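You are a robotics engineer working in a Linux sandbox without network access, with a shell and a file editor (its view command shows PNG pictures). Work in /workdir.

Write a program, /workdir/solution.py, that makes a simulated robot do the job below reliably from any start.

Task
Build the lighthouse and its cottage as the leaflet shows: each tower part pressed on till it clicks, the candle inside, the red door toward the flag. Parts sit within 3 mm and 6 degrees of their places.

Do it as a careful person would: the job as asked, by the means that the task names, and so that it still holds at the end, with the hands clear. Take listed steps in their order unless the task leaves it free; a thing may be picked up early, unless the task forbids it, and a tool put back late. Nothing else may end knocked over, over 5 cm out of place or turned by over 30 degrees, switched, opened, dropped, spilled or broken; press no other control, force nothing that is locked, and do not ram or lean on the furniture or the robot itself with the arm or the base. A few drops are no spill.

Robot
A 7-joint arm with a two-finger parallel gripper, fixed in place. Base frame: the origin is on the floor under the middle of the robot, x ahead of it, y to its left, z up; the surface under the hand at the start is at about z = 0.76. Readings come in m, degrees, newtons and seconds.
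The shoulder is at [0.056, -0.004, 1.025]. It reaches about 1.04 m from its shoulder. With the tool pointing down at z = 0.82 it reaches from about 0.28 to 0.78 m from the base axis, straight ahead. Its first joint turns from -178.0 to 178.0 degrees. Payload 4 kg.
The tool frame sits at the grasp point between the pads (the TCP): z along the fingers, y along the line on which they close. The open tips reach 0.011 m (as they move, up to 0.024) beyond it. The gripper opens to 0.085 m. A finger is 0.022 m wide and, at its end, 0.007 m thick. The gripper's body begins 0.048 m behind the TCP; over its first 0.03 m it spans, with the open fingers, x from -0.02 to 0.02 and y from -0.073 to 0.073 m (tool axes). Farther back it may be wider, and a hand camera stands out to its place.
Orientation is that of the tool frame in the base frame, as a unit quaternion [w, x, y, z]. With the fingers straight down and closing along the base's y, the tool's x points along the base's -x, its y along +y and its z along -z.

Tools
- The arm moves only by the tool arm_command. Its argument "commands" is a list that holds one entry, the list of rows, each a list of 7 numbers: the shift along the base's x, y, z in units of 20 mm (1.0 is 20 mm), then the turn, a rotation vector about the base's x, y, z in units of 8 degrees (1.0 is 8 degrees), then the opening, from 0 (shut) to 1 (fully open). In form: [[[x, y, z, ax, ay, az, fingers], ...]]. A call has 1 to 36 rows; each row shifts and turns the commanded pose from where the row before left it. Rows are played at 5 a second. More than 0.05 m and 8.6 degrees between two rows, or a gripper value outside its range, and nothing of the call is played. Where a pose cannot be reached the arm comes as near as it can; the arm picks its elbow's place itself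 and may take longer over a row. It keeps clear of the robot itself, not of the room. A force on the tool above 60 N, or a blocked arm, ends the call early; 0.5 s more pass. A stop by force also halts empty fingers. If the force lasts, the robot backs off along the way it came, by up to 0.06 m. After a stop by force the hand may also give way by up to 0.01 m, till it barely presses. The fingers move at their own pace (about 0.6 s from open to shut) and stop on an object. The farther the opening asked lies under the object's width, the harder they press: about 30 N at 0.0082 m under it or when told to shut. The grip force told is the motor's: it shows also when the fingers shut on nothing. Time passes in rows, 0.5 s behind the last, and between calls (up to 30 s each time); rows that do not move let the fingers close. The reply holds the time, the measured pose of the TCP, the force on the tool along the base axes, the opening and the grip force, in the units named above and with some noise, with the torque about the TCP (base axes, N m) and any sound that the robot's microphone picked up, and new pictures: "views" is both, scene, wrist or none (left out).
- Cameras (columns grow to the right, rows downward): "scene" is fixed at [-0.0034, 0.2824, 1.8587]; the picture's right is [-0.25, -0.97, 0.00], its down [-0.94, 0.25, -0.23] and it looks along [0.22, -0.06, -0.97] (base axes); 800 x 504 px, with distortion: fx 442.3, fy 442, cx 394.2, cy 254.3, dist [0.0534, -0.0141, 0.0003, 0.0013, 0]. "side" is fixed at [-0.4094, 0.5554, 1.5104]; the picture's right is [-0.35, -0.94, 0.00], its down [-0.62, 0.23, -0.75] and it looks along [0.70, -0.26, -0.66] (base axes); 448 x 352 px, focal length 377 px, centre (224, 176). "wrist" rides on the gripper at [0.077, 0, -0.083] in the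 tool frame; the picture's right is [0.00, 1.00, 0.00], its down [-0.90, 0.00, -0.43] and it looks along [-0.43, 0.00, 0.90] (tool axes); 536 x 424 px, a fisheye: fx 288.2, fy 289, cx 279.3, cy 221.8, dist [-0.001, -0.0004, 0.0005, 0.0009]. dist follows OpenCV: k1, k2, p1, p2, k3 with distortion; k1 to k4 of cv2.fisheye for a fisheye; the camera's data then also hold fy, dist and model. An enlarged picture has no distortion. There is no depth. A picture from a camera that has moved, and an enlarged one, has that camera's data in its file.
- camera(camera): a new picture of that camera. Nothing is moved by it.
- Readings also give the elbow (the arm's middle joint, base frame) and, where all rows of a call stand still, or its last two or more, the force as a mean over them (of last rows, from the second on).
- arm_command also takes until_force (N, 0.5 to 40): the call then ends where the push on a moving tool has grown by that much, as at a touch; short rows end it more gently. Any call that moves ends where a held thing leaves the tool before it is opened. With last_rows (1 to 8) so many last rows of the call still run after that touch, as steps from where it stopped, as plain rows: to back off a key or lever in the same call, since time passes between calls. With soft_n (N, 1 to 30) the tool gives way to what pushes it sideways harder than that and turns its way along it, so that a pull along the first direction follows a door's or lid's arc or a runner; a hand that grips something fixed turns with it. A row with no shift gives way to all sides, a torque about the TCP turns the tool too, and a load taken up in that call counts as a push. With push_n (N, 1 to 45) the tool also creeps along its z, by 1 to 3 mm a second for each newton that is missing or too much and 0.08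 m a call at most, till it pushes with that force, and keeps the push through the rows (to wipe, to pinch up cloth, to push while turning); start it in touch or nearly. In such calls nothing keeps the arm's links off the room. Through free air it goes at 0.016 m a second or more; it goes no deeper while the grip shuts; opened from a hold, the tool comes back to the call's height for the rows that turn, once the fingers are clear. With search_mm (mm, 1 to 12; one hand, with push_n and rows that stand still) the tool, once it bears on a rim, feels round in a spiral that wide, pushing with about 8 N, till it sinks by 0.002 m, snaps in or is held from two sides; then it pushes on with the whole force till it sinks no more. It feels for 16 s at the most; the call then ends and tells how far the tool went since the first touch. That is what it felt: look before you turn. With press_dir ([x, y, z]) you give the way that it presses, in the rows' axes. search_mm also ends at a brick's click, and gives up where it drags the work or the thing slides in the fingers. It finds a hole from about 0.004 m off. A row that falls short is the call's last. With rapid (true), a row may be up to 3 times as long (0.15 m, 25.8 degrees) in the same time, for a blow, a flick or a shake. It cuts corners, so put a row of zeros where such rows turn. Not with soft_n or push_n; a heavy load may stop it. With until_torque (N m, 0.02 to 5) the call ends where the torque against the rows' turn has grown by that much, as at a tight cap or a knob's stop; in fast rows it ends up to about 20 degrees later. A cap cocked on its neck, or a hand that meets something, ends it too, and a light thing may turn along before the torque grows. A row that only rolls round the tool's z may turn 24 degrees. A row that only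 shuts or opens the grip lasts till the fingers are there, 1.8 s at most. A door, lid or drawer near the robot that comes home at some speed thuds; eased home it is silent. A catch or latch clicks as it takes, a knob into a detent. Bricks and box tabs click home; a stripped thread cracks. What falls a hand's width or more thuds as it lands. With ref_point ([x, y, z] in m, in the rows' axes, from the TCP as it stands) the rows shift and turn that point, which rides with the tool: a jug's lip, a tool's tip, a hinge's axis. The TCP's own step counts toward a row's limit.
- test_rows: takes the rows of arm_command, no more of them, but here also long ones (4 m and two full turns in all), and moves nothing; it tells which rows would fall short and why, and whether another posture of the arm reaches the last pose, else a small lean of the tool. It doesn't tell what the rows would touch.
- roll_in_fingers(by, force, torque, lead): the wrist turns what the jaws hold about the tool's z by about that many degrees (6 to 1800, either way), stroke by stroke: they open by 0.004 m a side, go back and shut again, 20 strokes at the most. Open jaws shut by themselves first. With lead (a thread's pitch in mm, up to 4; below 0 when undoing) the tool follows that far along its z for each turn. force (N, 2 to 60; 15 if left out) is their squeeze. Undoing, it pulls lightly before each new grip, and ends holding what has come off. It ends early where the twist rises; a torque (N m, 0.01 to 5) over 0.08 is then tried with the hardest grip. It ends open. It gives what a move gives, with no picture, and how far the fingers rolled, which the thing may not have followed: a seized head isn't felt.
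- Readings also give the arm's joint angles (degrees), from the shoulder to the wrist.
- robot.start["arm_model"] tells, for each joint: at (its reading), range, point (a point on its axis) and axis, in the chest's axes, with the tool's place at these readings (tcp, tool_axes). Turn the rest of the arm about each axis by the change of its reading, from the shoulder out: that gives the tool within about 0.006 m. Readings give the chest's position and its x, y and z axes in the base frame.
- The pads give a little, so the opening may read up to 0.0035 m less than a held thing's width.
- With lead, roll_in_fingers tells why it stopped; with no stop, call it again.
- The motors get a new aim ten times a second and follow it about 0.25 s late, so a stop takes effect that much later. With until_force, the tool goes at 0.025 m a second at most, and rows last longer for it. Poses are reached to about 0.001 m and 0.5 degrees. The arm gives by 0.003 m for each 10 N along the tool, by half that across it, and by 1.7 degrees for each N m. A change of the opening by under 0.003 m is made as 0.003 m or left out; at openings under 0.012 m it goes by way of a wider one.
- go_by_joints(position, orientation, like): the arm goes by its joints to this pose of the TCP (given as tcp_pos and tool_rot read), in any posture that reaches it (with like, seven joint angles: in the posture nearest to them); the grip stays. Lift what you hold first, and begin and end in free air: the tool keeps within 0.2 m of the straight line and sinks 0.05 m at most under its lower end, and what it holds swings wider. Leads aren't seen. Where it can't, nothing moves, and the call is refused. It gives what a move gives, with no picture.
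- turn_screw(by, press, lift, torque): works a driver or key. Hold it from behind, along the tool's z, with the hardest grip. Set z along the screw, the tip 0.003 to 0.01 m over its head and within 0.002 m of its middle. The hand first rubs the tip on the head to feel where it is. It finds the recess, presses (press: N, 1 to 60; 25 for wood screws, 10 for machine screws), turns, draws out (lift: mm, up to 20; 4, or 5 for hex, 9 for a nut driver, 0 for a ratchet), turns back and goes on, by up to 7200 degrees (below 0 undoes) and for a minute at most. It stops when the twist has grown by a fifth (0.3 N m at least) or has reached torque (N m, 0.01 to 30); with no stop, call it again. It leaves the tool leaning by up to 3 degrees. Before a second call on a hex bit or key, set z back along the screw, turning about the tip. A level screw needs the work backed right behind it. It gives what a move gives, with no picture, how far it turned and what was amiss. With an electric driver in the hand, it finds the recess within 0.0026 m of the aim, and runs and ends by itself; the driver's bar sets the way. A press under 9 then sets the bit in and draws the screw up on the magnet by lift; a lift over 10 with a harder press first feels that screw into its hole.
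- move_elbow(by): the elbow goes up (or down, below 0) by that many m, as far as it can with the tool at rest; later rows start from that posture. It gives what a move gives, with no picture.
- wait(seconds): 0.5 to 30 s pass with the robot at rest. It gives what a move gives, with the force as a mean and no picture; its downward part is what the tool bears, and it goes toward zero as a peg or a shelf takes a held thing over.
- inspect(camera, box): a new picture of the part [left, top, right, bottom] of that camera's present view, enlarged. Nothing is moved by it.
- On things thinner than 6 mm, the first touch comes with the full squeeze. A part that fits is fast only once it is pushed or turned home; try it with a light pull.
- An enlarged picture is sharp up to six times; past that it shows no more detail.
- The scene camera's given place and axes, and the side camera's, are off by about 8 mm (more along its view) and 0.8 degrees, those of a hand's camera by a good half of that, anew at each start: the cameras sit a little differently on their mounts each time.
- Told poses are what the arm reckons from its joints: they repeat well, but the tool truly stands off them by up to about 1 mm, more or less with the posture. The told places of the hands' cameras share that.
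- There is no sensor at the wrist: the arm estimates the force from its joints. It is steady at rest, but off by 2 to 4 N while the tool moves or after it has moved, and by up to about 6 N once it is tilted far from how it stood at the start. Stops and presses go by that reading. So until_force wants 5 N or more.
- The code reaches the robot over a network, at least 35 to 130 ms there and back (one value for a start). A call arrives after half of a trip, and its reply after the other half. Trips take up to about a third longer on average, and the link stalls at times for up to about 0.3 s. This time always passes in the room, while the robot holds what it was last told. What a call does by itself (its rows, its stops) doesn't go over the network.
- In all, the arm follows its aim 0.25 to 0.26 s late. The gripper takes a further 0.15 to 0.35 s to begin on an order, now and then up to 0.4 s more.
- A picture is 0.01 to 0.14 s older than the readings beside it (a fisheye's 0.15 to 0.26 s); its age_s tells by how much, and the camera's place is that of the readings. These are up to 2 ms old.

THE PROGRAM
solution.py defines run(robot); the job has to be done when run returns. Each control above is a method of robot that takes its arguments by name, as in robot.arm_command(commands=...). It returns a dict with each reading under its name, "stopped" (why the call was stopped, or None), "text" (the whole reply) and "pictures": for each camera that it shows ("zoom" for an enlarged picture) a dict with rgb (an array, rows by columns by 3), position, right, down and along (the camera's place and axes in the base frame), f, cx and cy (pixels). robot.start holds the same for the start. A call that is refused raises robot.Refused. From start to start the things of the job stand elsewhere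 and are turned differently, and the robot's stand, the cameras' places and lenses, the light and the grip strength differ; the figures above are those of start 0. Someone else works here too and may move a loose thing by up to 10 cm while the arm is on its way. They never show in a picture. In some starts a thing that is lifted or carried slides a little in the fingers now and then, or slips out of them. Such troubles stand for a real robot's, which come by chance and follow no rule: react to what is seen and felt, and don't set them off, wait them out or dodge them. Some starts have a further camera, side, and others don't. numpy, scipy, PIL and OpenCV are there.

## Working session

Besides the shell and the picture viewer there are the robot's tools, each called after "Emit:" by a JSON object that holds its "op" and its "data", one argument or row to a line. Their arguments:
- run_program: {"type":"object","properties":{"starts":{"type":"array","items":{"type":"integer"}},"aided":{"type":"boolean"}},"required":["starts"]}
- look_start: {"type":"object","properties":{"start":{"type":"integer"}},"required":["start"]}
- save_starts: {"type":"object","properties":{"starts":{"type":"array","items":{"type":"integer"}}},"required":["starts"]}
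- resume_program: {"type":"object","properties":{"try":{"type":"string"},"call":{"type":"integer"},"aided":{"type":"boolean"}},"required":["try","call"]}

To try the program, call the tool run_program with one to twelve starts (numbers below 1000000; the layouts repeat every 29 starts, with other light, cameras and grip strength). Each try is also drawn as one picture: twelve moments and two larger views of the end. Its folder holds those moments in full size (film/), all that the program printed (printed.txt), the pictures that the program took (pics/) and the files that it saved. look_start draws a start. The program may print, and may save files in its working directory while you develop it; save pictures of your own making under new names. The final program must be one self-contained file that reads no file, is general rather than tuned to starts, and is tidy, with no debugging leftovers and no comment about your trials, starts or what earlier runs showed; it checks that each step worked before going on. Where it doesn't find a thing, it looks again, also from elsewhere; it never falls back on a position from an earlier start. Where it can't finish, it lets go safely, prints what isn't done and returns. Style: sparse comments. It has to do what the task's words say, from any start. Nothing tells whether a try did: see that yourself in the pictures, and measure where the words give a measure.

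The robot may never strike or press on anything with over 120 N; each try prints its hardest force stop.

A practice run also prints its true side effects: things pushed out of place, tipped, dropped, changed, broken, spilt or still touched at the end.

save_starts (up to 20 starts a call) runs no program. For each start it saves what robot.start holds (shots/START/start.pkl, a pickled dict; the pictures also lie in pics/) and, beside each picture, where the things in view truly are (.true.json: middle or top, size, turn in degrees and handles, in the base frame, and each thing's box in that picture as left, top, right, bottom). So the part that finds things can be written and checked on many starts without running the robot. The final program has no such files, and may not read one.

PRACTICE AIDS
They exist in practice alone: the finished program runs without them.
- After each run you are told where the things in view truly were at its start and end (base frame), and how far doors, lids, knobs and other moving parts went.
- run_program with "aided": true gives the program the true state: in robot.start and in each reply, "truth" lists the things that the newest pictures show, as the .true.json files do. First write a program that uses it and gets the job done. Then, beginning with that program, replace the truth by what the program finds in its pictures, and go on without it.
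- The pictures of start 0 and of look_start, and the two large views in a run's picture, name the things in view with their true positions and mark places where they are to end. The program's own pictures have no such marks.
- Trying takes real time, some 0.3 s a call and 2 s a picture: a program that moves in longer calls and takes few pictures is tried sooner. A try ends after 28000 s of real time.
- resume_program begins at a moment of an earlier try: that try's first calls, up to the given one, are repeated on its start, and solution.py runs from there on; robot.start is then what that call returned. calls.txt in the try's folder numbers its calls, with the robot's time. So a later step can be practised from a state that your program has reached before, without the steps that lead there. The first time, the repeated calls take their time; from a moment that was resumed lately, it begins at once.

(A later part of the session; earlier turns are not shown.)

```bash
cd /workdir && ls -la . src dev && cat src/a_geom.py src/b_parts.py
```

```text
.:
total 60
drwxr-xr-x  8 agent agent  4096 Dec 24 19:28 .
drwxr-xr-x 22 root  root   4096 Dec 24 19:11 ..
drwxr-xr-x  2 agent agent  4096 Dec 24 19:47 dev
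drwxr-xr-x  2 agent agent  4096 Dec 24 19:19 pics
drwxr-xr-x  8 agent agent  4096 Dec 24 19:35 runs
drwxr-xr-x 22 agent agent  4096 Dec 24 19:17 shots
-rw-r--r--  1 agent agent 22743 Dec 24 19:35 solution.py
drwxr-xr-x  2 agent agent  4096 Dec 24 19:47 src
drwxr-xr-x  3 agent agent  4096 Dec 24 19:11 start0
-rw-r--r--  1 agent agent   643 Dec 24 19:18 tab.py

dev:
total 76
drwxr-xr-x 2 agent agent 4096 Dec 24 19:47 .
drwxr-xr-x 8 agent agent 4096 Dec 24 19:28 ..
-rw-r--r-- 1 agent agent 1967 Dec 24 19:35 b0.py
-rw-r--r-- 1 agent agent 4659 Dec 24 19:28 ba.py
-rw-r--r-- 1 agent agent 1834 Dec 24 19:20 base0.py
-rw-r--r-- 1 agent agent 4046 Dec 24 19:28 dims.py
-rw-r--r-- 1 agent agent 1373 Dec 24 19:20 e1.py
-rw-r--r-- 1 agent agent 1540 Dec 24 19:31 e2.py
-rw-r--r-- 1 agent agent 3850 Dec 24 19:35 e3.py
-rw-r--r-- 1 agent agent  278 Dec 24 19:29 fix2.pkl
-rw-r--r-- 1 agent agent  649 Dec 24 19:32 g1.py
-rw-r--r-- 1 agent agent  223 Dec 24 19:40 g2.py
-rw-r--r-- 1 agent agent  870 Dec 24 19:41 g3.py
-rw-r--r-- 1 agent agent  733 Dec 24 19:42 g4.py
-rw-r--r-- 1 agent agent  860 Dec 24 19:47 g5.py
-rw-r--r-- 1 agent agent  375 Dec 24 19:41 lib.py
-rw-r--r-- 1 agent agent  455 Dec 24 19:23 sheet.py
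-rw-r--r-- 1 agent agent 1898 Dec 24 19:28 vis0.py

src:
total 44
drwxr-xr-x 2 agent agent 4096 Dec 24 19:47 .
drwxr-xr-x 8 agent agent 4096 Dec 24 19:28 ..
-rw-r--r-- 1 agent agent 9175 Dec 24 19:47 a_geom.py
-rw-r--r-- 1 agent agent 7037 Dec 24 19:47 b_parts.py
-rw-r--r-- 1 agent agent 6203 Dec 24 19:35 c_vision.py
-rw-r--r-- 1 agent agent 7228 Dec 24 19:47 d_arm.py
"""Builds the toy lighthouse of the leaflet, guided by the hand camera."""
import functools
import itertools

import cv2
import numpy as np
from scipy.optimize import least_squares
from scipy.spatial import ConvexHull
from scipy.spatial.transform import Rotation

MM = 0.001
X, Y, Z = np.eye(3)


# ---------------------------------------------------------------- geometry

def unit(v):
    v = np.asarray(v, float)
    return v / np.maximum(np.linalg.norm(v, axis=-1, keepdims=True), 1e-12)


def spin(vector):
    return cv2.Rodrigues(np.asarray(vector, float))[0]


def turn(axis, degrees):
    return spin(unit(axis) * np.radians(degrees))


def rotvec(R):
    return Rotation.from_matrix(R).as_rotvec()


def angle(a, b):
    return float(np.degrees(np.arccos(np.clip(unit(a) @ unit(b), -1, 1))))


def swing(a, b):
    """The shortest turn that takes direction a to direction b."""
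    axis = np.cross(a, b)
    if np.linalg.norm(axis) < 1e-9:
        axis = np.cross(a, X if abs(a[0]) < 0.9 else Y)
    return turn(axis, angle(a, b))


def heading(v):
    return float(np.degrees(np.arctan2(v[1], v[0])))


def wrap(degrees, period=360):
    return (degrees + period / 2) % period - period / 2


def level(v):
    return np.array([v[0], v[1], 0.0])


class Pose:
    def __init__(self, R=None, p=(0, 0, 0)):
        self.R = np.eye(3) if R is None else np.array(R, float)
        self.p = np.array(p, float)

    def __matmul__(self, other):
        return Pose(self.R @ other.R, self.R @ other.p + self.p)

    def __call__(self, points):
        return np.asarray(points, float) @ self.R.T + self.p

    def into(self, points):
        return (np.asarray(points, float) - self.p) @ self.R

    def inv(self):
        return Pose(self.R.T, -self.R.T @ self.p)

    def shifted(self, v):
        return Pose(self.R, self.p + v)

    def turned(self, R, about):
        return Pose(R @ self.R, about + R @ (self.p - about))

    def toward(self, other, share):
        return Pose(spin(rotvec(other.R @ self.R.T) * share) @ self.R, self.p + (other.p - self.p) * share)

    def apart(self, other):
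        return (float(np.linalg.norm(other.p - self.p)),
                float(np.degrees(np.linalg.norm(rotvec(other.R @ self.R.T)))))


class Cone:
    """A solid frustum on an axis along z."""

    def __init__(self, at, r0, z0, r1, z1):
        self.at, self.r0, self.z0, self.z1 = np.array([*at, 0.0]), r0, z0, z1
        self.slope = (r1 - r0) / (z1 - z0)

    def distance(self, points):
        x, y, z = (points - self.at).T
        side = (np.hypot(x, y) - self.r0 - self.slope * (np.clip(z, self.z0, self.z1) - self.z0))
        side = side / np.hypot(1, self.slope)
        ends = np.maximum(self.z0 - z, z - self.z1)
        return np.where((side > 0) & (ends > 0), np.hypot(side, ends), np.maximum(side, ends))

    def hides(self, points, eye, slack):
        p, d = points - self.at, eye - points
        dz = np.where(np.abs(d[:, 2]) < 1e-9, 1e-9, d[:, 2])
        trim = min(slack, (self.z1 - self.z0) / 4)
        a, b = (self.z0 + trim - p[:, 2]) / dz, (self.z1 - trim - p[:, 2]) / dz
        first, last = np.maximum(np.minimum(a, b), 0), np.minimum(np.maximum(a, b), 1)
        r, dr = self.r0 - slack + self.slope * (p[:, 2] - self.z0), self.slope * dz
        A = d[:, 0] ** 2 + d[:, 1] ** 2 - dr ** 2
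        B = p[:, 0] * d[:, 0] + p[:, 1] * d[:, 1] - r * dr
        C = p[:, 0] ** 2 + p[:, 1] ** 2 - r ** 2
        t = np.stack([first, last, np.clip(-B / np.maximum(A, 1e-12), first, last)])
        return (first < last) & ((A * t + 2 * B) * t + C < 0).any(0)

    def outline(self, eye):
        """The two lines along which the side turns away from the eye."""
        e = eye - self.at
        cosine = (self.r0 + self.slope * (e[2] - self.z0)) / max(np.hypot(e[0], e[1]), 1e-9)
        if abs(cosine) > 0.97:
            return []
        r1 = self.r0 + self.slope * (self.z1 - self.z0)
        sides = np.arctan2(e[1], e[0]) + np.array([-1, 1]) * np.arccos(cosine)
        outs = [np.array([np.cos(a), np.sin(a), 0]) for a in sides]
        return [(self.at + o * self.r0 + Z * self.z0, self.at + o * r1 + Z * self.z1) for o in outs]


class Block:
    """A convex solid with flat faces."""

    def __init__(self, corners):
        self.corners = np.array(corners, float)
        self.hull = ConvexHull(self.corners)
        planes = np.unique(self.hull.equations.round(7), axis=0)
        self.normals, self.offsets = planes[:, :3], planes[:, 3]

    def distance(self, points):
        return (points @ self.normals.T + self.offsets).max(1)

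    def hides(self, points, eye, slack):
        out = points @ self.normals.T + self.offsets + slack
        rate = (eye - points) @ self.normals.T
        t = -out / np.where(np.abs(rate) < 1e-12, 1e-12, rate)
        return np.where(rate < 0, t, 0).max(1).clip(0) < np.where(rate >= 0, t, 1).min(1).clip(None, 1)

    def creases(self):
        hull = self.hull
        for i, (face, near) in enumerate(zip(hull.simplices, hull.neighbors)):
            for k, j in enumerate(near):
                if j > i and hull.equations[i, :3] @ hull.equations[j, :3] < 0.99:
                    yield self.corners[np.delete(face, k)]


def box(xs, ys, zs):
    return np.array(list(itertools.product(xs, ys, zs)), float)


def along(a, b, step):
    n = max(1, int(np.linalg.norm(b - a) / step))
    return a + np.outer((np.arange(n) + 0.5) / n, b - a), np.tile(unit(b - a), (n, 1))


def fill(triangle, step):
    n = int(max(np.linalg.norm(triangle - np.roll(triangle, 1, 0), axis=1)) / step) + 1
    return np.array([(i, j, n - i - j) for i in range(n + 1) for j in range(n + 1 - i)]) / n @ triangle


def thinned(points, size):
    return np.unique(np.round(points / size), axis=0, return_index=True)[1]


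def circle(n):
    a = np.arange(n) * 2 * np.pi / n
    return np.stack([np.cos(a), np.sin(a), 0 * a], 1)


class Shape:
    """Solids, edges and coloured surface points of a thing. It is described in mm and kept in m."""

    def __init__(self, step=1.5, clear=False):
        self.step, self.clear = step * MM, clear
        self.solids = []
        self.points, self.tangents = np.zeros((0, 3)), np.zeros((0, 3))
        self.skin, self.colours = np.zeros((0, 3)), np.zeros(0, str)

    def _edge(self, points, tangents):
        self.points, self.tangents = np.vstack([self.points, points]), np.vstack([self.tangents, tangents])

    def _cover(self, points, colour):
        self.skin = np.vstack([self.skin, points])
        self.colours = np.append(self.colours, [colour] * len(points))

    def ring(self, r, z, at=(0, 0)):
        out = circle(max(12, int(2 * np.pi * r * MM / self.step)))
        self._edge((out * r + [*at, z]) * MM, np.cross(Z, out))
        return self

    def lathe(self, profile, colour="", at=(0, 0), rings=None):
        """A turned body; profile holds (radius, height) from below, rings the places with a sharp edge."""
        for i in range(len(profile)) if rings is None else rings:
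            self.ring(*profile[i], at)
        closed = np.array([(0, profile[0][1]), *profile, (0, profile[-1][1])], float) * MM
        for a, b in zip(closed, closed[1:]):
            if b[1] > a[1]:
                self.solids.append(Cone(np.array(at) * MM, *a, *b))
            for r, z in np.linspace(a, b, int(np.linalg.norm(b - a) / (2.5 * self.step)) + 1, endpoint=False):
                out = circle(int(2 * np.pi * r / (2.5 * self.step)) + 3)
                self._cover(out * r + [at[0] * MM, at[1] * MM, z], colour)
        return self

    def block(self, corners, colour="", edges=True):
        solid = Block(np.array(corners, float) * MM)
        self.solids.append(solid)
        for a, b in solid.creases() if edges else ():
            self._edge(*along(a, b, self.step))
        points = np.vstack([solid.corners] + [fill(solid.corners[f], 2 * self.step) for f in solid.hull.simplices])
        kept = np.union1d(np.arange(len(solid.corners)), thinned(points, 3 * self.step))
        self._cover(points[kept], colour)
        return self

    def line(self, *corners):
        corners = np.array(corners, float) * MM
        for a, b in zip(corners, corners[1:]):
            self._edge(*along(a, b, self.step))
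        return self

    def middle(self):
        return (self.skin.min(0) + self.skin.max(0)) / 2

    def radius(self):
        return float(np.linalg.norm(self.skin - self.middle, axis=1).max())

    def edges(self, eye):
        lines = [along(a, b, self.step) for s in self.solids if isinstance(s, Cone)
                 for a, b in s.outline(eye) if np.linalg.norm(b - a) > 1.713 * self.step]
        return (np.vstack([self.points] + [p for p, _ in lines]),
                np.vstack([self.tangents] + [t for _, t in lines]))

    def hides(self, points, eye, slack=0.15 * MM):
        hidden = np.zeros(len(points), bool)
        for solid in () if self.clear else self.solids:
            hidden |= solid.hides(points, eye, slack)
        return hidden

    def distance(self, points):
        return np.min([solid.distance(points) for solid in self.solids], 0)


# ---------------------------------------------------------------- the things (mm)

BOARD_TOP, GRASS = 9 * MM, 30 * MM
TOWER_AT, COTTAGE_AT, FLAG_AT = (-49.6, 12.7), (48.5, 6.7), (18.2, -50.0)


def island_shape():
    shape = Shape().lathe([(34, 0), (34, 4), (24.8, 4), (24.8, 9.5), (23.3, 11)], at=TOWER_AT)
    for side in (-15, 15):
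        shape.lathe([(3.8, 0), (3.8, 5.5), (2.3, 7)], at=(COTTAGE_AT[0] + side, COTTAGE_AT[1]))
    return shape.ring(4.2, 0, FLAG_AT)


def shore_shape():
    rim = circle(24)
    return Shape(6).block([*(rim * [128, 93, 0] - Z * 30), *(rim * [120, 85, 0] - Z * 8), *(rim * [106, 74, 0])],
                          edges=False)


def storey_shape(r, colour):
    return Shape().lathe([(r, 0), (r - 2, 32), (r - 6.2, 32), (r - 6.2, 37.5), (r - 7.7, 39)], colour).ring(r - 4, 0)


def cottage_shape():
    shape = Shape().block(box([-28, 28], [-20, 20], [0, 30]), "white")
    for x in (-1, 1):
        shape.lathe([(3.8, 30), (3.8, 35.5), (2.3, 37)], at=(15 * x, 0)).ring(4.2, 0, (15 * x, 0))
        for y in (-20.1, 20.1):
            shape.line(*[(x * u, y, z) for u, z in ((13, 11.4), (21, 11.4), (21, 21.8), (13, 21.8), (13, 11.4))])
    return shape


def roof_shape():
    shape = Shape().block([*box([-30.2, 30.2], [-22, 22], [0, 8.4]), (-30.2, 0, 25.8), (30.2, 0, 25.8)], "navy")
    return shape.ring(4.2, 0, (-15, 0)).ring(4.2, 0, (15, 0))


def flag_shape():
    shape = Shape(1.2).lathe([(2.6, 0), (3.8, 1.3), (3.8, 16.6)], rings=[0])
    shape.lathe([(6.5, 16.6), (6.5, 46.8), (3.2, 51.2), (3.2, 89.5)], "white", rings=[0, 1])
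    shape.lathe([(3.2, 89.5), (4.8, 92), (4.8, 96.2), (1.5, 99)], rings=[0, 3])
    pennant = [(3, 0, 67.2), (34.2, 0, 77.4), (3, 0, 87.5)]
    return shape.block([(x, y, z) for x, _, z in pennant for y in (-0.1, 0.1)], "yellow", edges=False).line(*pennant)


def gallery_shape():
    profile = [(21, 0), (21, 9), (29, 9), (29, 18), (16.8, 18), (16.8, 23.5), (15.3, 25)]
    return Shape().lathe(profile, "navy").ring(13, 25).ring(17, 0)


def candle_shape():
    return Shape(1).lathe([(12, 0), (12, 18)], "cream").lathe([(2, 18), (4.3, 24), (0.7, 33)], "yellow", rings=[1])


def lantern_shape():
    return Shape(clear=True).lathe([(21, 0), (21, 38.2)]).ring(21, 3.1).ring(21, 35.1)


def dome_shape():
    shape = Shape().lathe([(25.7, 0), (25.7, 11), (3.3, 28)], "red", rings=[0, 1]).ring(21.3, 0)
    return shape.lathe([(3, 28), (4.8, 31.3), (4.8, 34.8), (1, 38.3)], rings=[1, 2])


ISLAND, SHORE = island_shape(), shore_shape()
BOARD = Shape(5).block(box([-135, 135], [-120, 120], [-9, 0]))
HOLDER = Shape().block(box([-20, 20], [-20, 20], [0, 22])).ring(4.4, 22)


class Part:
    """seat: its place on the island. period: the turn after which it looks the same (0: any).
    entry: how deep it slides on. bands: (width, bottom, top, directions) where the pads can take it.
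    rests: (tip about x, tip about y) in which it can lie, the wanted one first."""

    def __init__(self, name, shape, colour, at, height, period, entry, bands, rests, clicks=False):
        self.name, self.shape, self.colour, self.period, self.clicks = name, shape, colour, period, clicks
        self.seat, self.entry, self.bands = Pose(None, np.array([*at, height]) * MM), entry * MM, bands
        self.rests = [turn(Y, about_y) @ turn(X, about_x) for about_x, about_y in rests]
        self.round = period <= 90
        self.pose, self.placed = None, False


def kit():
    """The parts in the leaflet's order."""
    around = range(0, 360, 15)
    rolls = [(0, 0), (90, 0), (180, 0)]
    parts = [
        Part("cottage", cottage_shape(), "white", COTTAGE_AT, 0, 360, 7,
             [(40, 8, 30, (0, 180)), (56, 8, 30, (90, 270))], [(0, 0), (90, 0), (-90, 0), (0, 90), (0, -90), (165, 0)]),
        Part("flag", flag_shape(), "yellow", FLAG_AT, -16.6, 360, 16.6,
             [(13, 19, 46, around), (9.6, 90, 98, around), (6.4, 53, 66, around), (7.6, 2, 15, around)],
             [(90, 10), (-90, 10)]),
        Part("roof", roof_shape(), "navy", COTTAGE_AT, 30, 180, 7,
             [(60.4, 2.5, 18, (90, 270)), (44, 1.5, 8.4, (0, 180))], [(0, 0), (142, 0), (90, 0), (0, 90)])]
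    for i, name in enumerate(("large white", "large red", "small white", "small red")):
        r, colour = 29 - 2 * i, name.split()[1]
        parts.append(Part(name + " storey", storey_shape(r, colour), colour, TOWER_AT, 4 + 32 * i,
                          90 if colour == "white" else 0, 7, [(2 * r - 1, 8, 30, around)],
                          [(0, 0), (93.6, 0), (180, 0)], True))
    return parts + [
        Part("gallery", gallery_shape(), "navy", TOWER_AT, 132, 0, 7, [(58, 6, 18, around)],
             [(0, 0), (180, 0), (90, 0), (45, 0), (150, 0)], True),
        Part("candle", candle_shape(), "cream", TOWER_AT, 150, 0, 7, [(24, 8.5, 18, around)], rolls[:2]),
        Part("lantern", lantern_shape(), "", TOWER_AT, 150, 0, 7, [(42, 12, 36, around)], rolls[:2], True),
        Part("dome", dome_shape(), "red", TOWER_AT, 181, 0, 7, [(51.4, 2, 11, around)],
             [(0, 0), (133, 0), (90, 0)], True)]


# ---------------------------------------------------------------- the hand (mm, tool frame)

OPEN = 0.085
CAMERA = Pose([[0, -0.9026, -0.4305], [1, 0, 0], [0, -0.4305, 0.9026]], (0.077, 0, -0.083))


def tip_reach(gap):
    """How far the finger tips stand beyond the TCP at this opening."""
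    return np.sqrt(0.0575 ** 2 - (gap / 2 - 0.0055) ** 2) - 0.033


@functools.lru_cache(maxsize=None)
def hand_shape(gap):
    half, tip = gap / 2, tip_reach(gap * MM) / MM
    shape = Shape(1.3)
    for side in ([1, 1, 1], [1, -1, 1]):
        shape.block(box([-11, 11], [half, half + 7], [tip - 38, tip]) * side, "finger", False)
        shape.block(box([-7.5, 7.5], [half + 7, half + 13.5], [tip - 45, tip - 6]) * side, "finger", False)
    shape.step = 2.5 * MM
    for side in ([1, 1, 1], [1, -1, 1]):
        knee = box([-13.5, 13.5], [half + 1.5, half + 14], [tip - 39, tip - 48])
        shape.block(np.vstack([knee, box([-19.5, 19.5], [7, 19], [-78])]) * side, "link", False)
        elbow = box([-11, 11], [half + 12, half + 32], [tip - 46, tip - 58])
        shape.block(np.vstack([elbow, box([-11, 11], [35, 59 + gap / 9], [-82 - gap / 9])]) * side, "link", False)
    return shape.block([*box([-16, 16], [-18, 18], [-48]), *box([-31, 31], [-37, 37], [-82])], "link", False)


def hand(gap):
    return hand_shape(round(gap / MM))


def wrist_points():
    shape = Shape(4).lathe([(38, -350), (38, -82)])
    shape.block([*box([54, 84], [-13, 13], [-117, -83]), *box([30, 40], [-6, 6], [-120])])
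    return shape.block(box([30, 67], [-42, 42], [-162, -128])).block(box([-51, -30], [-15, 15], [-119, -79])).skin


WRIST = wrist_points()


@functools.lru_cache(maxsize=None)
def hand_cloud(gap):
    """Points on the hand at an opening in mm, and the berth that each should keep."""
    shape = hand_shape(gap)
    berth = np.r_[np.where(shape.colours == "finger", 0, 2 * MM), np.full(len(WRIST), 6 * MM)]
    return np.vstack([shape.skin, WRIST]), berth
```

```bash
cd /workdir && cat src/c_vision.py src/d_arm.py
```

```text
# ---------------------------------------------------------------- seeing

class View:
    """An undistorted picture with the place of its camera and, for the hand camera, of the tool."""

    def __init__(self, picture, tool=None, gap=None, mount=None):
        self.rgb = picture["rgb"]
        self.size = np.array(self.rgb.shape[1::-1])
        self.f, self.centre = picture["f"], np.array([picture["cx"], picture["cy"]])
        self.told = Pose(np.stack([picture[k] for k in ("right", "down", "along")], 1), picture["position"])
        self.pose, self.tool, self.gap = self.told, tool, gap
        if mount is not None:
            self.correct(mount)
        lab = cv2.GaussianBlur(cv2.cvtColor(self.rgb.astype(np.float32) / 255, cv2.COLOR_RGB2Lab), (0, 0), 0.9)
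        self.gx, self.gy = cv2.Sobel(lab, -1, 1, 0, scale=1 / 8), cv2.Sobel(lab, -1, 0, 1, scale=1 / 8)
        self.noise = float(np.median(np.sqrt((self.gx ** 2 + self.gy ** 2).sum(2))))

    def correct(self, mount):
        self.pose = self.tool @ mount @ self.tool.inv() @ self.told

    def project(self, points):
        q = self.pose.into(points)
        return q[..., :2] / np.maximum(q[..., 2:], 1e-3) * self.f + self.centre

    def holds(self, uv, margin=3):
        return ((uv > margin) & (uv < self.size - 1 - margin)).all(-1)

    def on_level(self, uv, z):
        xy = (np.asarray(uv, float) - self.centre) / self.f
        rays = np.concatenate([xy, np.ones_like(xy[..., :1])], -1) @ self.pose.R.T
        return self.pose.p + rays * (z - self.pose.p[2]) / np.minimum(rays[..., 2:], -1e-3)

    def scale(self, point):
        """Pixels to a metre at that point."""
        return self.f / np.linalg.norm(point - self.pose.p)

    def covered(self, points, others=()):
        hidden = ~self.holds(self.project(points))
        bodies = list(others) + ([(hand(self.gap), self.tool)] if self.tool else [])
        for shape, pose in bodies:
            hidden |= shape.hides(pose.into(points), pose.into(self.pose.p), -0.3 * MM)
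        return hidden

    def contrast(self, uv, normals):
        """How steeply the colour changes across and along each line."""
        where = uv.astype(np.float32)
        gx, gy = (cv2.remap(g, where, None, cv2.INTER_LINEAR) for g in (self.gx, self.gy))
        nx, ny = normals[..., :1], normals[..., 1:]
        return np.linalg.norm(gx * nx + gy * ny, axis=-1), np.linalg.norm(gy * nx - gx * ny, axis=-1)

    def strength(self, across, lengthwise):
        net = np.maximum(across - 2 * lengthwise - 1.5 * self.noise, 0)
        return net / (net + 2)

    def edges_near(self, uv, normals, reach):
        steps = np.arange(-reach - 1, reach + 2)
        across, lengthwise = self.contrast(uv[:, None] + steps[:, None] * normals[:, None], normals[:, None])
        before, here, after = across[:, :-2], across[:, 1:-1], across[:, 2:]
        fine = 0.5 * (before - after) / np.minimum(before - 2 * here + after, -1e-6)
        peak = (here > before) & (here >= after)
        return steps[1:-1] + fine.clip(-0.5, 0.5), self.strength(here, lengthwise[:, 1:-1]) * peak


def trace(shape, pose, view, others=()):
    """The edge points of a shape that the view should show, with their pixels and normals."""
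    eye = pose.into(view.pose.p)
    points, tangents = shape.edges(eye)
    seen = ~shape.hides(points, eye)
    points, tangents = pose(points[seen]), tangents[seen] @ pose.R.T
    seen = ~view.covered(points, others)
    points, tangents = points[seen], tangents[seen]
    uv = view.project(points)
    return points, uv, unit(view.project(points + 1e-4 * tangents) - uv)[:, ::-1] * [1, -1]


class Match:
    """The picture's edges near those of a placed shape, and how they shift as the shape moves."""

    def __init__(self, shape, pose, view, blur, others=()):
        self.view = view
        self.points, uv, normals = trace(shape, pose, view, others)
        self.blur = max(0.8, blur * view.scale(pose.p))
        self.offsets = self.strengths = np.zeros((0, 1))
        if len(uv):
            self.offsets, self.strengths = view.edges_near(uv, normals, int(3 * self.blur) + 1)
        q = view.pose.into(self.points)
        self.pull = np.c_[normals, -(normals * q[:, :2]).sum(1) / q[:, 2]] * view.f / q[:, 2:] @ view.pose.R.T

    def jacobian(self, about):
        return np.c_[np.cross(self.points - about, self.pull), self.pull]

    def pair(self, moved=0.0):
        """For each point the offset of its likely edge, and the trust in it."""
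        near = self.strengths * np.exp(-0.5 * ((self.offsets - np.reshape(moved, (-1, 1))) / self.blur) ** 2)
        total = near.sum(1)
        return (near * self.offsets).sum(1) / (total + 1e-9), total / (total + 0.1)


def solve(matches, jacobians, stiffness, offset):
    """The step that lays the shapes' edges on the pictures' edges, held back by a prior."""
    step = np.zeros(len(offset))
    for _ in range(4):
        H, b = np.diag(stiffness), -stiffness * offset
        for match, J in zip(matches, jacobians):
            aim, trust = match.pair(J @ step)
            weighted = J.T * trust * 0.2 / match.blur ** 2
            H, b = H + weighted @ J, b + weighted @ aim
        step = np.linalg.solve(H, b)
    return step


def stiffness_of(tilt, yaw, shift, rise):
    return 1 / np.array([*np.radians([tilt, tilt, yaw]), shift * MM, shift * MM, rise * MM]) ** 2


FREE = stiffness_of(15, 15, 10, 10)
FLAT = stiffness_of(0.01, 10, 10, 1)


def fit(shape, pose, views, blurs, stiffness=FREE, others=()):
    """Refines a pose from coarse to fine; blurs are in mm."""
    start = pose
    for blur in blurs:
        about = pose(shape.middle)
        matches = [Match(shape, pose, view, blur * MM, others) for view in views]
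        offset = np.r_[rotvec(pose.R @ start.R.T), about - start(shape.middle)]
        step = solve(matches, [m.jacobian(about) for m in matches], stiffness, offset)
        pose = pose.turned(spin(step[:3]), about).shifted(step[3:])
    return pose


def edge_score(shape, pose, views, others=(), blur=0.2):
    trust = np.concatenate([Match(shape, pose, view, blur * MM, others).pair()[1] for view in views])
    return float(trust.sum() / (len(trust) + 5))


# ---------------------------------------------------------------- the arm

class Trouble(Exception):
    """A step did not go as planned."""


class Kinematics:
    def __init__(self, start):
        model = start["arm_model"]
        chest = Pose(np.array(start["chest axes"]).T, start["chest position"])
        self.zero, self.limits = np.radians(model["at"]), np.radians(model["range"])
        self.points, self.axes = chest(model["point"]), unit(np.array(model["axis"]) @ chest.R.T)
        self.tool = told_pose(start)

    def forward(self, q):
        R, p = np.eye(3), np.zeros(3)
        points, axes = np.zeros((7, 3)), np.zeros((7, 3))
        for i in range(7):
            points[i], axes[i] = R @ self.points[i] + p, R @ self.axes[i]
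            R = R @ spin(self.axes[i] * (q[i] - self.zero[i]))
            p = points[i] - R @ self.points[i]
        tool = Pose(R, p) @ self.tool
        return tool, np.vstack([np.cross(axes, tool.p - points).T, 0.2 * axes.T])

    def descend(self, pose, q):
        low, high = self.limits.T + np.radians([[5, 5, 5, 8, 5, 4, 8], [-5, -5, -5, -5, -5, -4, -8]])
        for i in range(40):
            tool, J = self.forward(q)
            error = np.r_[pose.p - tool.p, 0.2 * cv2.Rodrigues(pose.R @ tool.R.T)[0][:, 0]]
            if np.linalg.norm(error) < 0.7 * MM:
                return q
            inverse = J.T @ np.linalg.inv(J @ J.T + 2e-4 * np.eye(6))
            upright = -0.3 * q * [0, 0, 1, 0, 0, 0, 0] * (i < 6)
            step = inverse @ error + upright - inverse @ (J @ upright)
            q = np.clip(q + step / max(1, np.abs(step).max() / 0.6), low, high)
        return None

    def solve(self, pose):
        """Joint angles (degrees) with the elbow up that reach a pose, or None."""
        wrist = pose.p - pose.R[:, 2] * np.linalg.norm(self.tool.p - self.points[5])
        span = np.linalg.norm(wrist - self.points[1])
        if not 0.25 < span < 0.745:
            return None
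        found = []
        for roll, bend in ((0, 60), (0, -50), (90, 50), (-90, 50)):
            q = np.radians([heading(wrist[:2] - self.points[0, :2]), 45, 0, 75, roll, bend, 0])
            for last in (0, 120, -120):
                trial = np.r_[q[:6], np.radians(last)]
                if self.forward(trial)[0].R[:, 0] @ pose.R[:, 0] > self.forward(q)[0].R[:, 0] @ pose.R[:, 0]:
                    q = trial
            q = self.descend(pose, q)
            if q is not None:
                found.append(np.degrees(q))
                if abs(found[-1][4]) < 60:
                    break
        return min(found, key=strain, default=None)


def strain(q):
    """How awkward a posture is: 0 is easy, 1 is near a joint's end."""
    over = np.maximum([abs(q[2]) - 30, 35 - q[3], q[3] - 125, abs(q[4]) - 70, abs(q[5]) - 100, abs(q[6]) - 110], 0)
    return float(np.sum((over / [60, 25, 15, 90, 15, 55]) ** 2))


def told_pose(reply):
    w, x, y, z = reply["tool_rot"]
    return Pose(Rotation.from_quat([x, y, z, w]).as_matrix(), reply["tcp_pos"])


class Arm:
    """Moves the tool. Poses are those that the hand camera implies; drift is their offset from the told ones."""

    def __init__(self, robot):
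        self.robot, self.model, self.lens = robot, Kinematics(robot.start), robot.start["pictures"]["wrist"]
        self.mount, self.drift, self.snaps = Pose(), np.zeros(3), 0
        self.note(robot.start)
        self.aim, self.opening = self.told, min(self.gap, OPEN)

    def note(self, reply):
        self.told, self.gap = told_pose(reply), reply["finger_gap"]
        self.force, self.joints = np.array(reply["contact_force"]), np.array(reply["joint angles"])
        self.elbow, self.stopped = reply["elbow"], reply["stopped"]
        self.snaps += any(word in str(reply.get("heard", "")) for word in ("snap", "click"))

    @property
    def pose(self):
        return self.told.shifted(-self.drift)

    def rows(self, poses, pace, turn_pace):
        rows, last = [], self.aim
        for pose in poses:
            pose = pose.shifted(self.drift)
            shift, twist = pose.p - last.p, np.degrees(rotvec(pose.R @ last.R.T))
            n = int(max(np.linalg.norm(shift) / pace, np.linalg.norm(twist) / turn_pace)) + 1
            rows += [[*map(float, shift / n / 0.02), *map(float, twist / n / 8), float(self.opening / OPEN)]] * n
            last = pose
        return rows

    def can_follow(self, poses):
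        return "every row" in self.robot.test_rows(commands=[self.rows(poses, 1, 170)])["text"]

    def follow(self, poses, pace=0.02, pressing=False, **options):
        """Goes through the poses on straight lines; tells whether nothing stopped it."""
        rows = self.rows(poses, pace, 7.5)
        rows.append([0] * 6 + rows[0][6:])
        for i in range(0, len(rows), 36):
            self.note(self.robot.arm_command(commands=[rows[i:i + 36]], **options))
            if self.stopped:
                self.aim = self.told
                return False
        self.aim = poses[-1].shifted(self.drift)
        distance, degrees = self.aim.apart(self.told)
        if not pressing and (distance > 2.5 * MM or degrees > 1.2) and np.linalg.norm(self.force) < 7:
            self.aim = self.told
        return True

    def settle(self, pose, within=0.4 * MM):
        """Works off what the joints' friction leaves of a move."""
        for _ in range(4):
            error = pose.p - self.pose.p
            twist = rotvec(pose.R @ self.pose.R.T)
            if np.linalg.norm(error * [1, 1, 0.5]) < within and np.linalg.norm(twist) < np.radians(0.5):
                break
            if not self.follow([Pose(spin(0.8 * twist) @ self.aim.R, self.aim.p - self.drift + 0.8 * error)]):
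                break

    def grip(self, opening):
        self.opening = float(np.clip(opening, 0, OPEN))
        self.note(self.robot.arm_command(commands=[[[0] * 6 + [self.opening / OPEN]] * 3]))

    def swing_to(self, pose, joints):
        x, y, z, w = Rotation.from_matrix(pose.R).as_quat()
        try:
            self.note(self.robot.go_by_joints(position=(pose.p + self.drift).tolist(), like=joints.tolist(),
                                              orientation=[float(v) for v in (w, x, y, z)]))
        except self.robot.Refused:
            return False
        self.aim = self.told
        return not self.stopped

    def look(self, point, half):
        """An enlarged picture from the hand camera that spans so far round a point."""
        v = (self.pose @ self.mount @ CAMERA).into(point)
        centre = unit(v[:2]) * np.radians(angle(v, Z)) * self.lens["f"] + [self.lens["cx"], self.lens["cy"]]
        size = np.array(self.lens["rgb"].shape[1::-1])
        reach = min(np.arctan(half / np.linalg.norm(v)) * self.lens["f"], 170)
        centre = np.clip(centre, 60, size - 60)
        corners = np.r_[np.maximum(centre - reach, 0), np.minimum(centre + reach, size)]
        picture = self.robot.inspect(camera="wrist", box=[int(c) for c in corners])["pictures"]["zoom"]
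        view = View(picture)
        view.tool, view.gap = Pose(self.told.R, view.told.p - self.told.R @ CAMERA.p), self.gap
        view.correct(self.mount)
        self.drift = self.told.p - view.tool.p
        return view
```

```bash
cd /workdir && cat dev/b0.py dev/e3.py dev/lib.py dev/sheet.py tab.py; ls shots/0 shots/0/pics runs/*; cat shots/0/pics/*scene.true.json | head -80
```

```text
@functools.lru_cache(maxsize=None)
def _hand(gap):
    half = gap / 2
    tip = np.sqrt(57.5 ** 2 - (half - 5.5) ** 2) - 33
    s = Shape()
    for side in (-1, 1):
        s.block(box([-11, 11], [side * half, side * (half + 7)], [tip - 38, tip]), edges=False)
        s.block(box([-7.5, 7.5], [side * (half + 7), side * (half + 13.5)], [tip - 45, tip - 6]), edges=False)
        s.block([*box([-13.5, 13.5], [side * (half + 1.5), side * (half + 14)], [tip - 40,tip-48]),*box([-19.5, 19.5], [side * 7, side * 19], [-78])], edges=False)
    return s
def hand(gap): return _hand(round(gap*1000))
def storey(r): return Shape().lathe([(r,0),(r-2,32),(r-6.2,32),(r-6.2,37.5),(r-7.7,39)])
S={'large white storey':storey(29),'large red storey':storey(27),'small white storey':storey(25),'small red storey':storey(23),
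'blue gallery':Shape().lathe([(21,0),(21,9),(29,9),(29,18),(16.8,18),(16.8,23.5),(15.3,25)]).ring(13,25),
'clear lantern':Shape().lathe([(21,0),(21,38.3)]).ring(21,3.2).ring(21,35),
'red dome':Shape().lathe([(25.7,0),(25.7,11),(3.3,28)],rings=[0,1]).lathe([(3,28),(4.8,31.3),(4.8,34.8),(1,38.3)],rings=[1,2]),
'battery candle':Shape().lathe([(12,0),(12,18)]).lathe([(2,18),(4.3,24),(.7,33)],rings=[1])}
s=Shape().block(box([-28,28],[-20,20],[0,30]))
for x in(-1,1):
    s.lathe([(3.8,30),(3.8,35.5),(2.3,37)],at=(x*15,0))
    for y in(-1,1): s.line(*[(x*u,y*20.1,w) for u,w in((13,11.4),(21.2,11.4),(21.2,21.8),(13,21.8),(13,11.4))])
S['white cottage']=s
S['blue cottage roof']=Shape().block([*box([-30.2,30.2],[-22,22],[0,8.4]),(-30.2,0,25.8),(30.2,0,25.8)])
S['yellow flag pole']=Shape().lathe([(2.6,0),(3.8,1.3),(3.8,16.6),(6.5,16.6),(6.5,46.8),(3.2,51.2),(3.2,89.5),(4.8,92),(4.8,96.2),(1.5,99)],rings=[0,3,4,6,9]).line((3,0,67.2),(34.2,0,77.4),(3,0,87.5))
s=Shape().lathe([(34,0),(34,4),(24.8,4),(24.8,9.5),(23.3,11)],at=(-49.6,12.7)).ring(4.2,0,(18.2,-50))
for x in(-1,1): s.lathe([(3.8,0),(3.8,5.5),(2.3,7)],at=(48.5+15*x,6.7))
S['rocky island']=s
def run(robot):
    a=A(robot); out=[]
    T={t['name']:t for t in robot.start['truth']}
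    fix=Pose(spin(np.radians([0.17,0.07,-0.15])),[.0031,-.00176,-.00305])
    def brief(tag,r):
        extra=[l for l in r['text'].split('\n') if not any(l.startswith(k) for k in('clock','tcp_pos','tool_rot','contact_f','moment','finger_','joint','elbow','chest'))]
        print(' ',tag,'t',r['clock'],r['tcp_pos'],'F',r['contact_force'],'gap',r['finger_gap'],r['finger_force'],extra)
    cmd=[Pose(a.R,a.p)]
    def go(P,g=None,step=.035,hold=0,sync=False,**kw):
        if not sync: a.p,a.R=cmd[0].p,cmd[0].R
        r=a.move(P.p,P.R,g=g,step=step,hold=hold,**kw); cmd[0]=Pose(a.R,a.p) if r['stopped'] else P
        return r
    def see(tag,pt,half):
        z=a.zoom(pt,half); v=View(z['pictures']['zoom'],Pose(a.R,a.p),a.last['finger_gap'],fix); 
        out.append(dict(tag=tag,p=a.p,R=a.R,pic=z['pictures']['zoom'],gap=a.last['finger_gap'],truth=z.get('truth'))); pickle.dump(out,open('views.pkl','wb'))
        return v
    isl=Pose(turn(Z,-45),[.3731,.4719,.7897])
    r=a.take(robot.go_by_joints(position=[.4,.4,1.05],orientation=R_quat(tool(-135)),like=[45,25,0,80,0,75,0])); print(r['joint angles'],r['clock'],r['tcp_pos']); cmd[0]=Pose(a.R,a.p)
    tow=[-.0496,.0127]
    jobs=[('white cottage',[.0485,.0067,0],.040,.008,-34,None),('large white storey',[*tow,.004],.057,.008,-135,0),('large red storey',[*tow,.036],.053,.008,-135,0),('small white storey',[*tow,.068],.049,.008,-100,0),('small red storey',[*tow,.1],.045,.008,-135,0),
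          ('blue gallery',[*tow,.132],.058,.006,-135,0),('battery candle',[*tow,.150],.024,.009,-135,0),('clear lantern',[*tow,.150],.042,.018,-135,0),('red dome',[*tow,.181],.051,.002,-80,0)]
    for n,seat,w,low,yaw,rnd in jobs:
        print(n)
        sh=S[n]; P=Pose(turn(Z,T[n]['yaw']),[*T[n]['centre'][:2],.769]); tip=(np.sqrt(57.5**2-(w*500-5.5)**2)-33)*MM
        if rnd is None: yaw=T[n]['yaw']
        G=Pose(tool(yaw),P.p+Z*(low+tip))
        go(Pose(a.R,[*a.p[:2],1.05])); go(Pose(G.R,[*G.p[:2],1.05]),g=1); r=go(G.shifted(Z*.1),hold=1)
        v=see(n,P(sh.middle),.05); P1=fit(sh,P,[v],[2,1.5,1,.5,.3,.2],stiffness_of(.01,5,5,.3)); print('  fit',((P1.p-P.p)*1e3).round(1),round(edge_score(sh,P1,[v]),2),r['joint angles']); P=P1
        G=Pose(G.R,P.p+Z*(low+tip))
        go(G,g=min(1,(w+.014)/.085),step=.02); brief('at',a.last)
        brief('shut',go(G,g=0))
        brief('lift',go(G.shifted(Z*.05),step=.02,hold=1))
        Tn=Pose(a.R,a.p); Q=Tn@G.inv()@P; v=see(n+' held',Q(sh.middle),.042); Q1=fit(sh,Q,[v],[1.5,1,.5,.3,.2,.15])
        H=Tn.inv()@Q1; print('  held',(H.p*1e3).round(2),(H.R[:,2]).round(3),'exp',((G.inv()@P).p*1e3).round(2),round(edge_score(sh,Q1,[v]),2))
        goal=isl@Pose(None,seat)
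        if rnd is None: goal=goal@Pose(turn(Z,180))
        else: goal=Pose(swing(Q1.R[:,2],Z)@Q1.R,goal.p)
        K=goal@H.inv()
        go(Pose(a.R,[*a.p[:2],max(K.p[2]+.05,.9)])); go(Pose(K.R,[*K.p[:2],max(K.p[2]+.05,.9)])); r=go(K.shifted(Z*.03),hold=1); print('  err',((a.p-K.p)*1e3).round(1),r['joint angles'])
        v=see(n+' hover',goal.p+Z*.025,.06)
        r=go(K.shifted(Z*.011),step=.01,hold=1); print('  err',((a.p-K.p)*1e3).round(1),r['contact_force'],r['finger_gap'])
        for dz in (.006,.003,.001,-.001,-.003,-.005,-.007,-.009,-.011):
            r=go(K.shifted(Z*dz),step=.003); brief('%.0f %s'%(dz*1e3,((a.p-K.p)*1e3).round(1)),r)
            if 'click' in r['text'] or r['contact_force'][2]>(35 if 'candle' not in n else 5): break
        brief('relax',go(K)); go(K,g=min(1,(w+.014)/.085)); go(K.shifted(Z*.06),hold=1)
        v=see(n+' done',goal.p+Z*.02,.06); Q=fit(sh,goal,[v],[1.5,1,.5,.3,.2,.15]); print('  done',((Q.p-goal.p)*1e3).round(1),round(angle(Q.R[:,2],Z),1),round(edge_score(sh,Q,[v]),2))
    go(Pose(a.R,[.35,.35,1.1]))
    print('\n'*3000)
import sys,pickle,json,glob
sys.path.insert(0,'/workdir/dev')
from sheet import sheet
def draw(shape,pose,v,img=None,k=1,col=(0,255,0)):
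    img=cv2.resize(v.rgb,None,fx=k,fy=k,interpolation=cv2.INTER_CUBIC) if img is None else img
    for p in trace(shape,pose,v)[1]: cv2.circle(img,tuple(np.round(((p+.5)*k-.5)*16).astype(np.int32)),14,col,-1,cv2.LINE_AA,4)
    return img
import sys,pickle,numpy as np,cv2
def sheet(ims,cols,w=None,path='pics/a.png'):
    w=w or max(i.shape[1] for i in ims); out=[]
    ims=[cv2.resize(i,(w,int(i.shape[0]*w/i.shape[1])),interpolation=cv2.INTER_AREA) for i in ims]
    h=max(i.shape[0] for i in ims)
    S=np.zeros((h*((len(ims)+cols-1)//cols),w*cols,3),np.uint8)
    for k,i in enumerate(ims): S[h*(k//cols):h*(k//cols)+i.shape[0],w*(k%cols):w*(k%cols)+w]=i
    cv2.imwrite(path,S[:,:,::-1])
import json,pickle,sys,glob
import numpy as np
for s in range(int(sys.argv[1]),int(sys.argv[2])):
    d=pickle.load(open(f'shots/{s}/start.pkl','rb'))
    T={}
    for f in glob.glob(f'shots/{s}/pics/*.true.json'):
        for t in json.load(open(f))['things']: T[t['name']]=t
    print('==',s,d['tcp_pos'],d['joint angles'],list(d['pictures']),d['pictures']['scene']['position'],d['pictures']['scene']['f'])
    print('  ',' | '.join(f"{n.replace(' storey','').replace('cottage ','c')[:12]} {t['centre'][0]:.2f},{t['centre'][1]:.2f},{t['centre'][2]:.3f} y{t['yaw']:.0f}"+(f" T{t['tilt']}" if t['tilt'] else '') for n,t in sorted(T.items())))
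runs/002_start1:
pics

runs/003_start1:
calls.txt
film
film.png
pics
printed.txt
solution.py

runs/004_start2:
calls.txt
film
film.png
pics
printed.txt
solution.py
views.pkl

runs/005_start2:
calls.txt
film
film.png
pics
printed.txt
solution.py

runs/006_start2:
calls.txt
film
film.png
pics
printed.txt
solution.py
views.pkl

runs/007_start2:
calls.txt
film
film.png
pics
printed.txt
solution.py
views.pkl

shots/0:
pics
start.pkl

shots/0/pics:
000_scene.json
000_scene.png
000_scene.true.json
000_side.json
000_side.png
000_side.true.json
000_wrist.json
000_wrist.png
000_wrist.true.json
{"time_s": 0.0, "things": [{"name": "rocky island", "centre": [0.407, 0.308, 0.78], "size": [0.255, 0.184, 0.041], "yaw": -50.0, "tilt": 0, "foot_top_z": [0.76, 0.801], "box": [302, 166, 384, 253]}, {"name": "battery candle", "centre": [0.672, 0.184, 0.785], "size": [0.024, 0.024, 0.033], "yaw": 149.0, "tilt": 0, "foot_top_z": [0.769, 0.802], "box": [361, 100, 370, 112]}, {"name": "white cottage", "centre": [0.725, 0.123, 0.787], "size": [0.056, 0.04, 0.037], "yaw": 138.0, "tilt": 0, "foot_top_z": [0.769, 0.806], "box": [370, 69, 393, 97]}, {"name": "blue cottage roof", "centre": [0.629, -0.065, 0.782], "size": [0.06, 0.044, 0.026], "yaw": 73.0, "tilt": 0, "foot_top_z": [0.769, 0.795], "box": [446, 90, 469, 108]}, {"name": "yellow flag pole", "centre": [0.625, 0.124, 0.773], "size": [0.04, 0.013, 0.099], "yaw": -46.0, "tilt": 90, "foot_top_z": [0.764, 0.783], "box": [372, 111, 404, 130]}, {"name": "large white storey", "centre": [0.283, 0.545, 0.788], "size": [0.058, 0.058, 0.039], "yaw": -46.0, "tilt": 0, "foot_top_z": [0.769, 0.808], "box": [249, 263, 276, 288]}, {"name": "large red storey", "centre": [0.043, 0.581, 0.788], "size": [0.054, 0.054, 0.039], "yaw": 36.0, "tilt": 0, "foot_top_z":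 [0.769, 0.808], "box": [253, 365, 280, 390]}, {"name": "small white storey", "centre": [0.118, 0.691, 0.786], "size": [0.05, 0.05, 0.039], "yaw": 85.0, "tilt": 18, "foot_top_z": [0.757, 0.816], "box": [202, 345, 229, 370]}, {"name": "small red storey", "centre": [0.144, 0.446, 0.788], "size": [0.046, 0.046, 0.039], "yaw": 69.0, "tilt": 0, "foot_top_z": [0.769, 0.808], "box": [304, 310, 325, 330]}, {"name": "blue gallery", "centre": [0.188, 0.557, 0.781], "size": [0.058, 0.058, 0.025], "yaw": -46.0, "tilt": 0, "foot_top_z": [0.769, 0.794], "box": [253, 302, 278, 327]}, {"name": "clear lantern", "centre": [0.584, 0.168, 0.788], "size": [0.042, 0.042, 0.038], "yaw": -144.0, "tilt": 0, "foot_top_z": [0.769, 0.807], "box": [370, 121, 387, 142]}, {"name": "red dome", "centre": [0.571, 0.047, 0.788], "size": [0.051, 0.051, 0.038], "yaw": 141.0, "tilt": 0, "foot_top_z": [0.769, 0.807], "box": [414, 117, 433, 137]}, {"name": "cottage board", "centre": [0.635, 0.092, 0.775], "size": [0.27, 0.24, 0.031], "yaw": -45.0, "tilt": 0, "foot_top_z": [0.76, 0.791], "box": [338, 56, 458, 172]}]}
```

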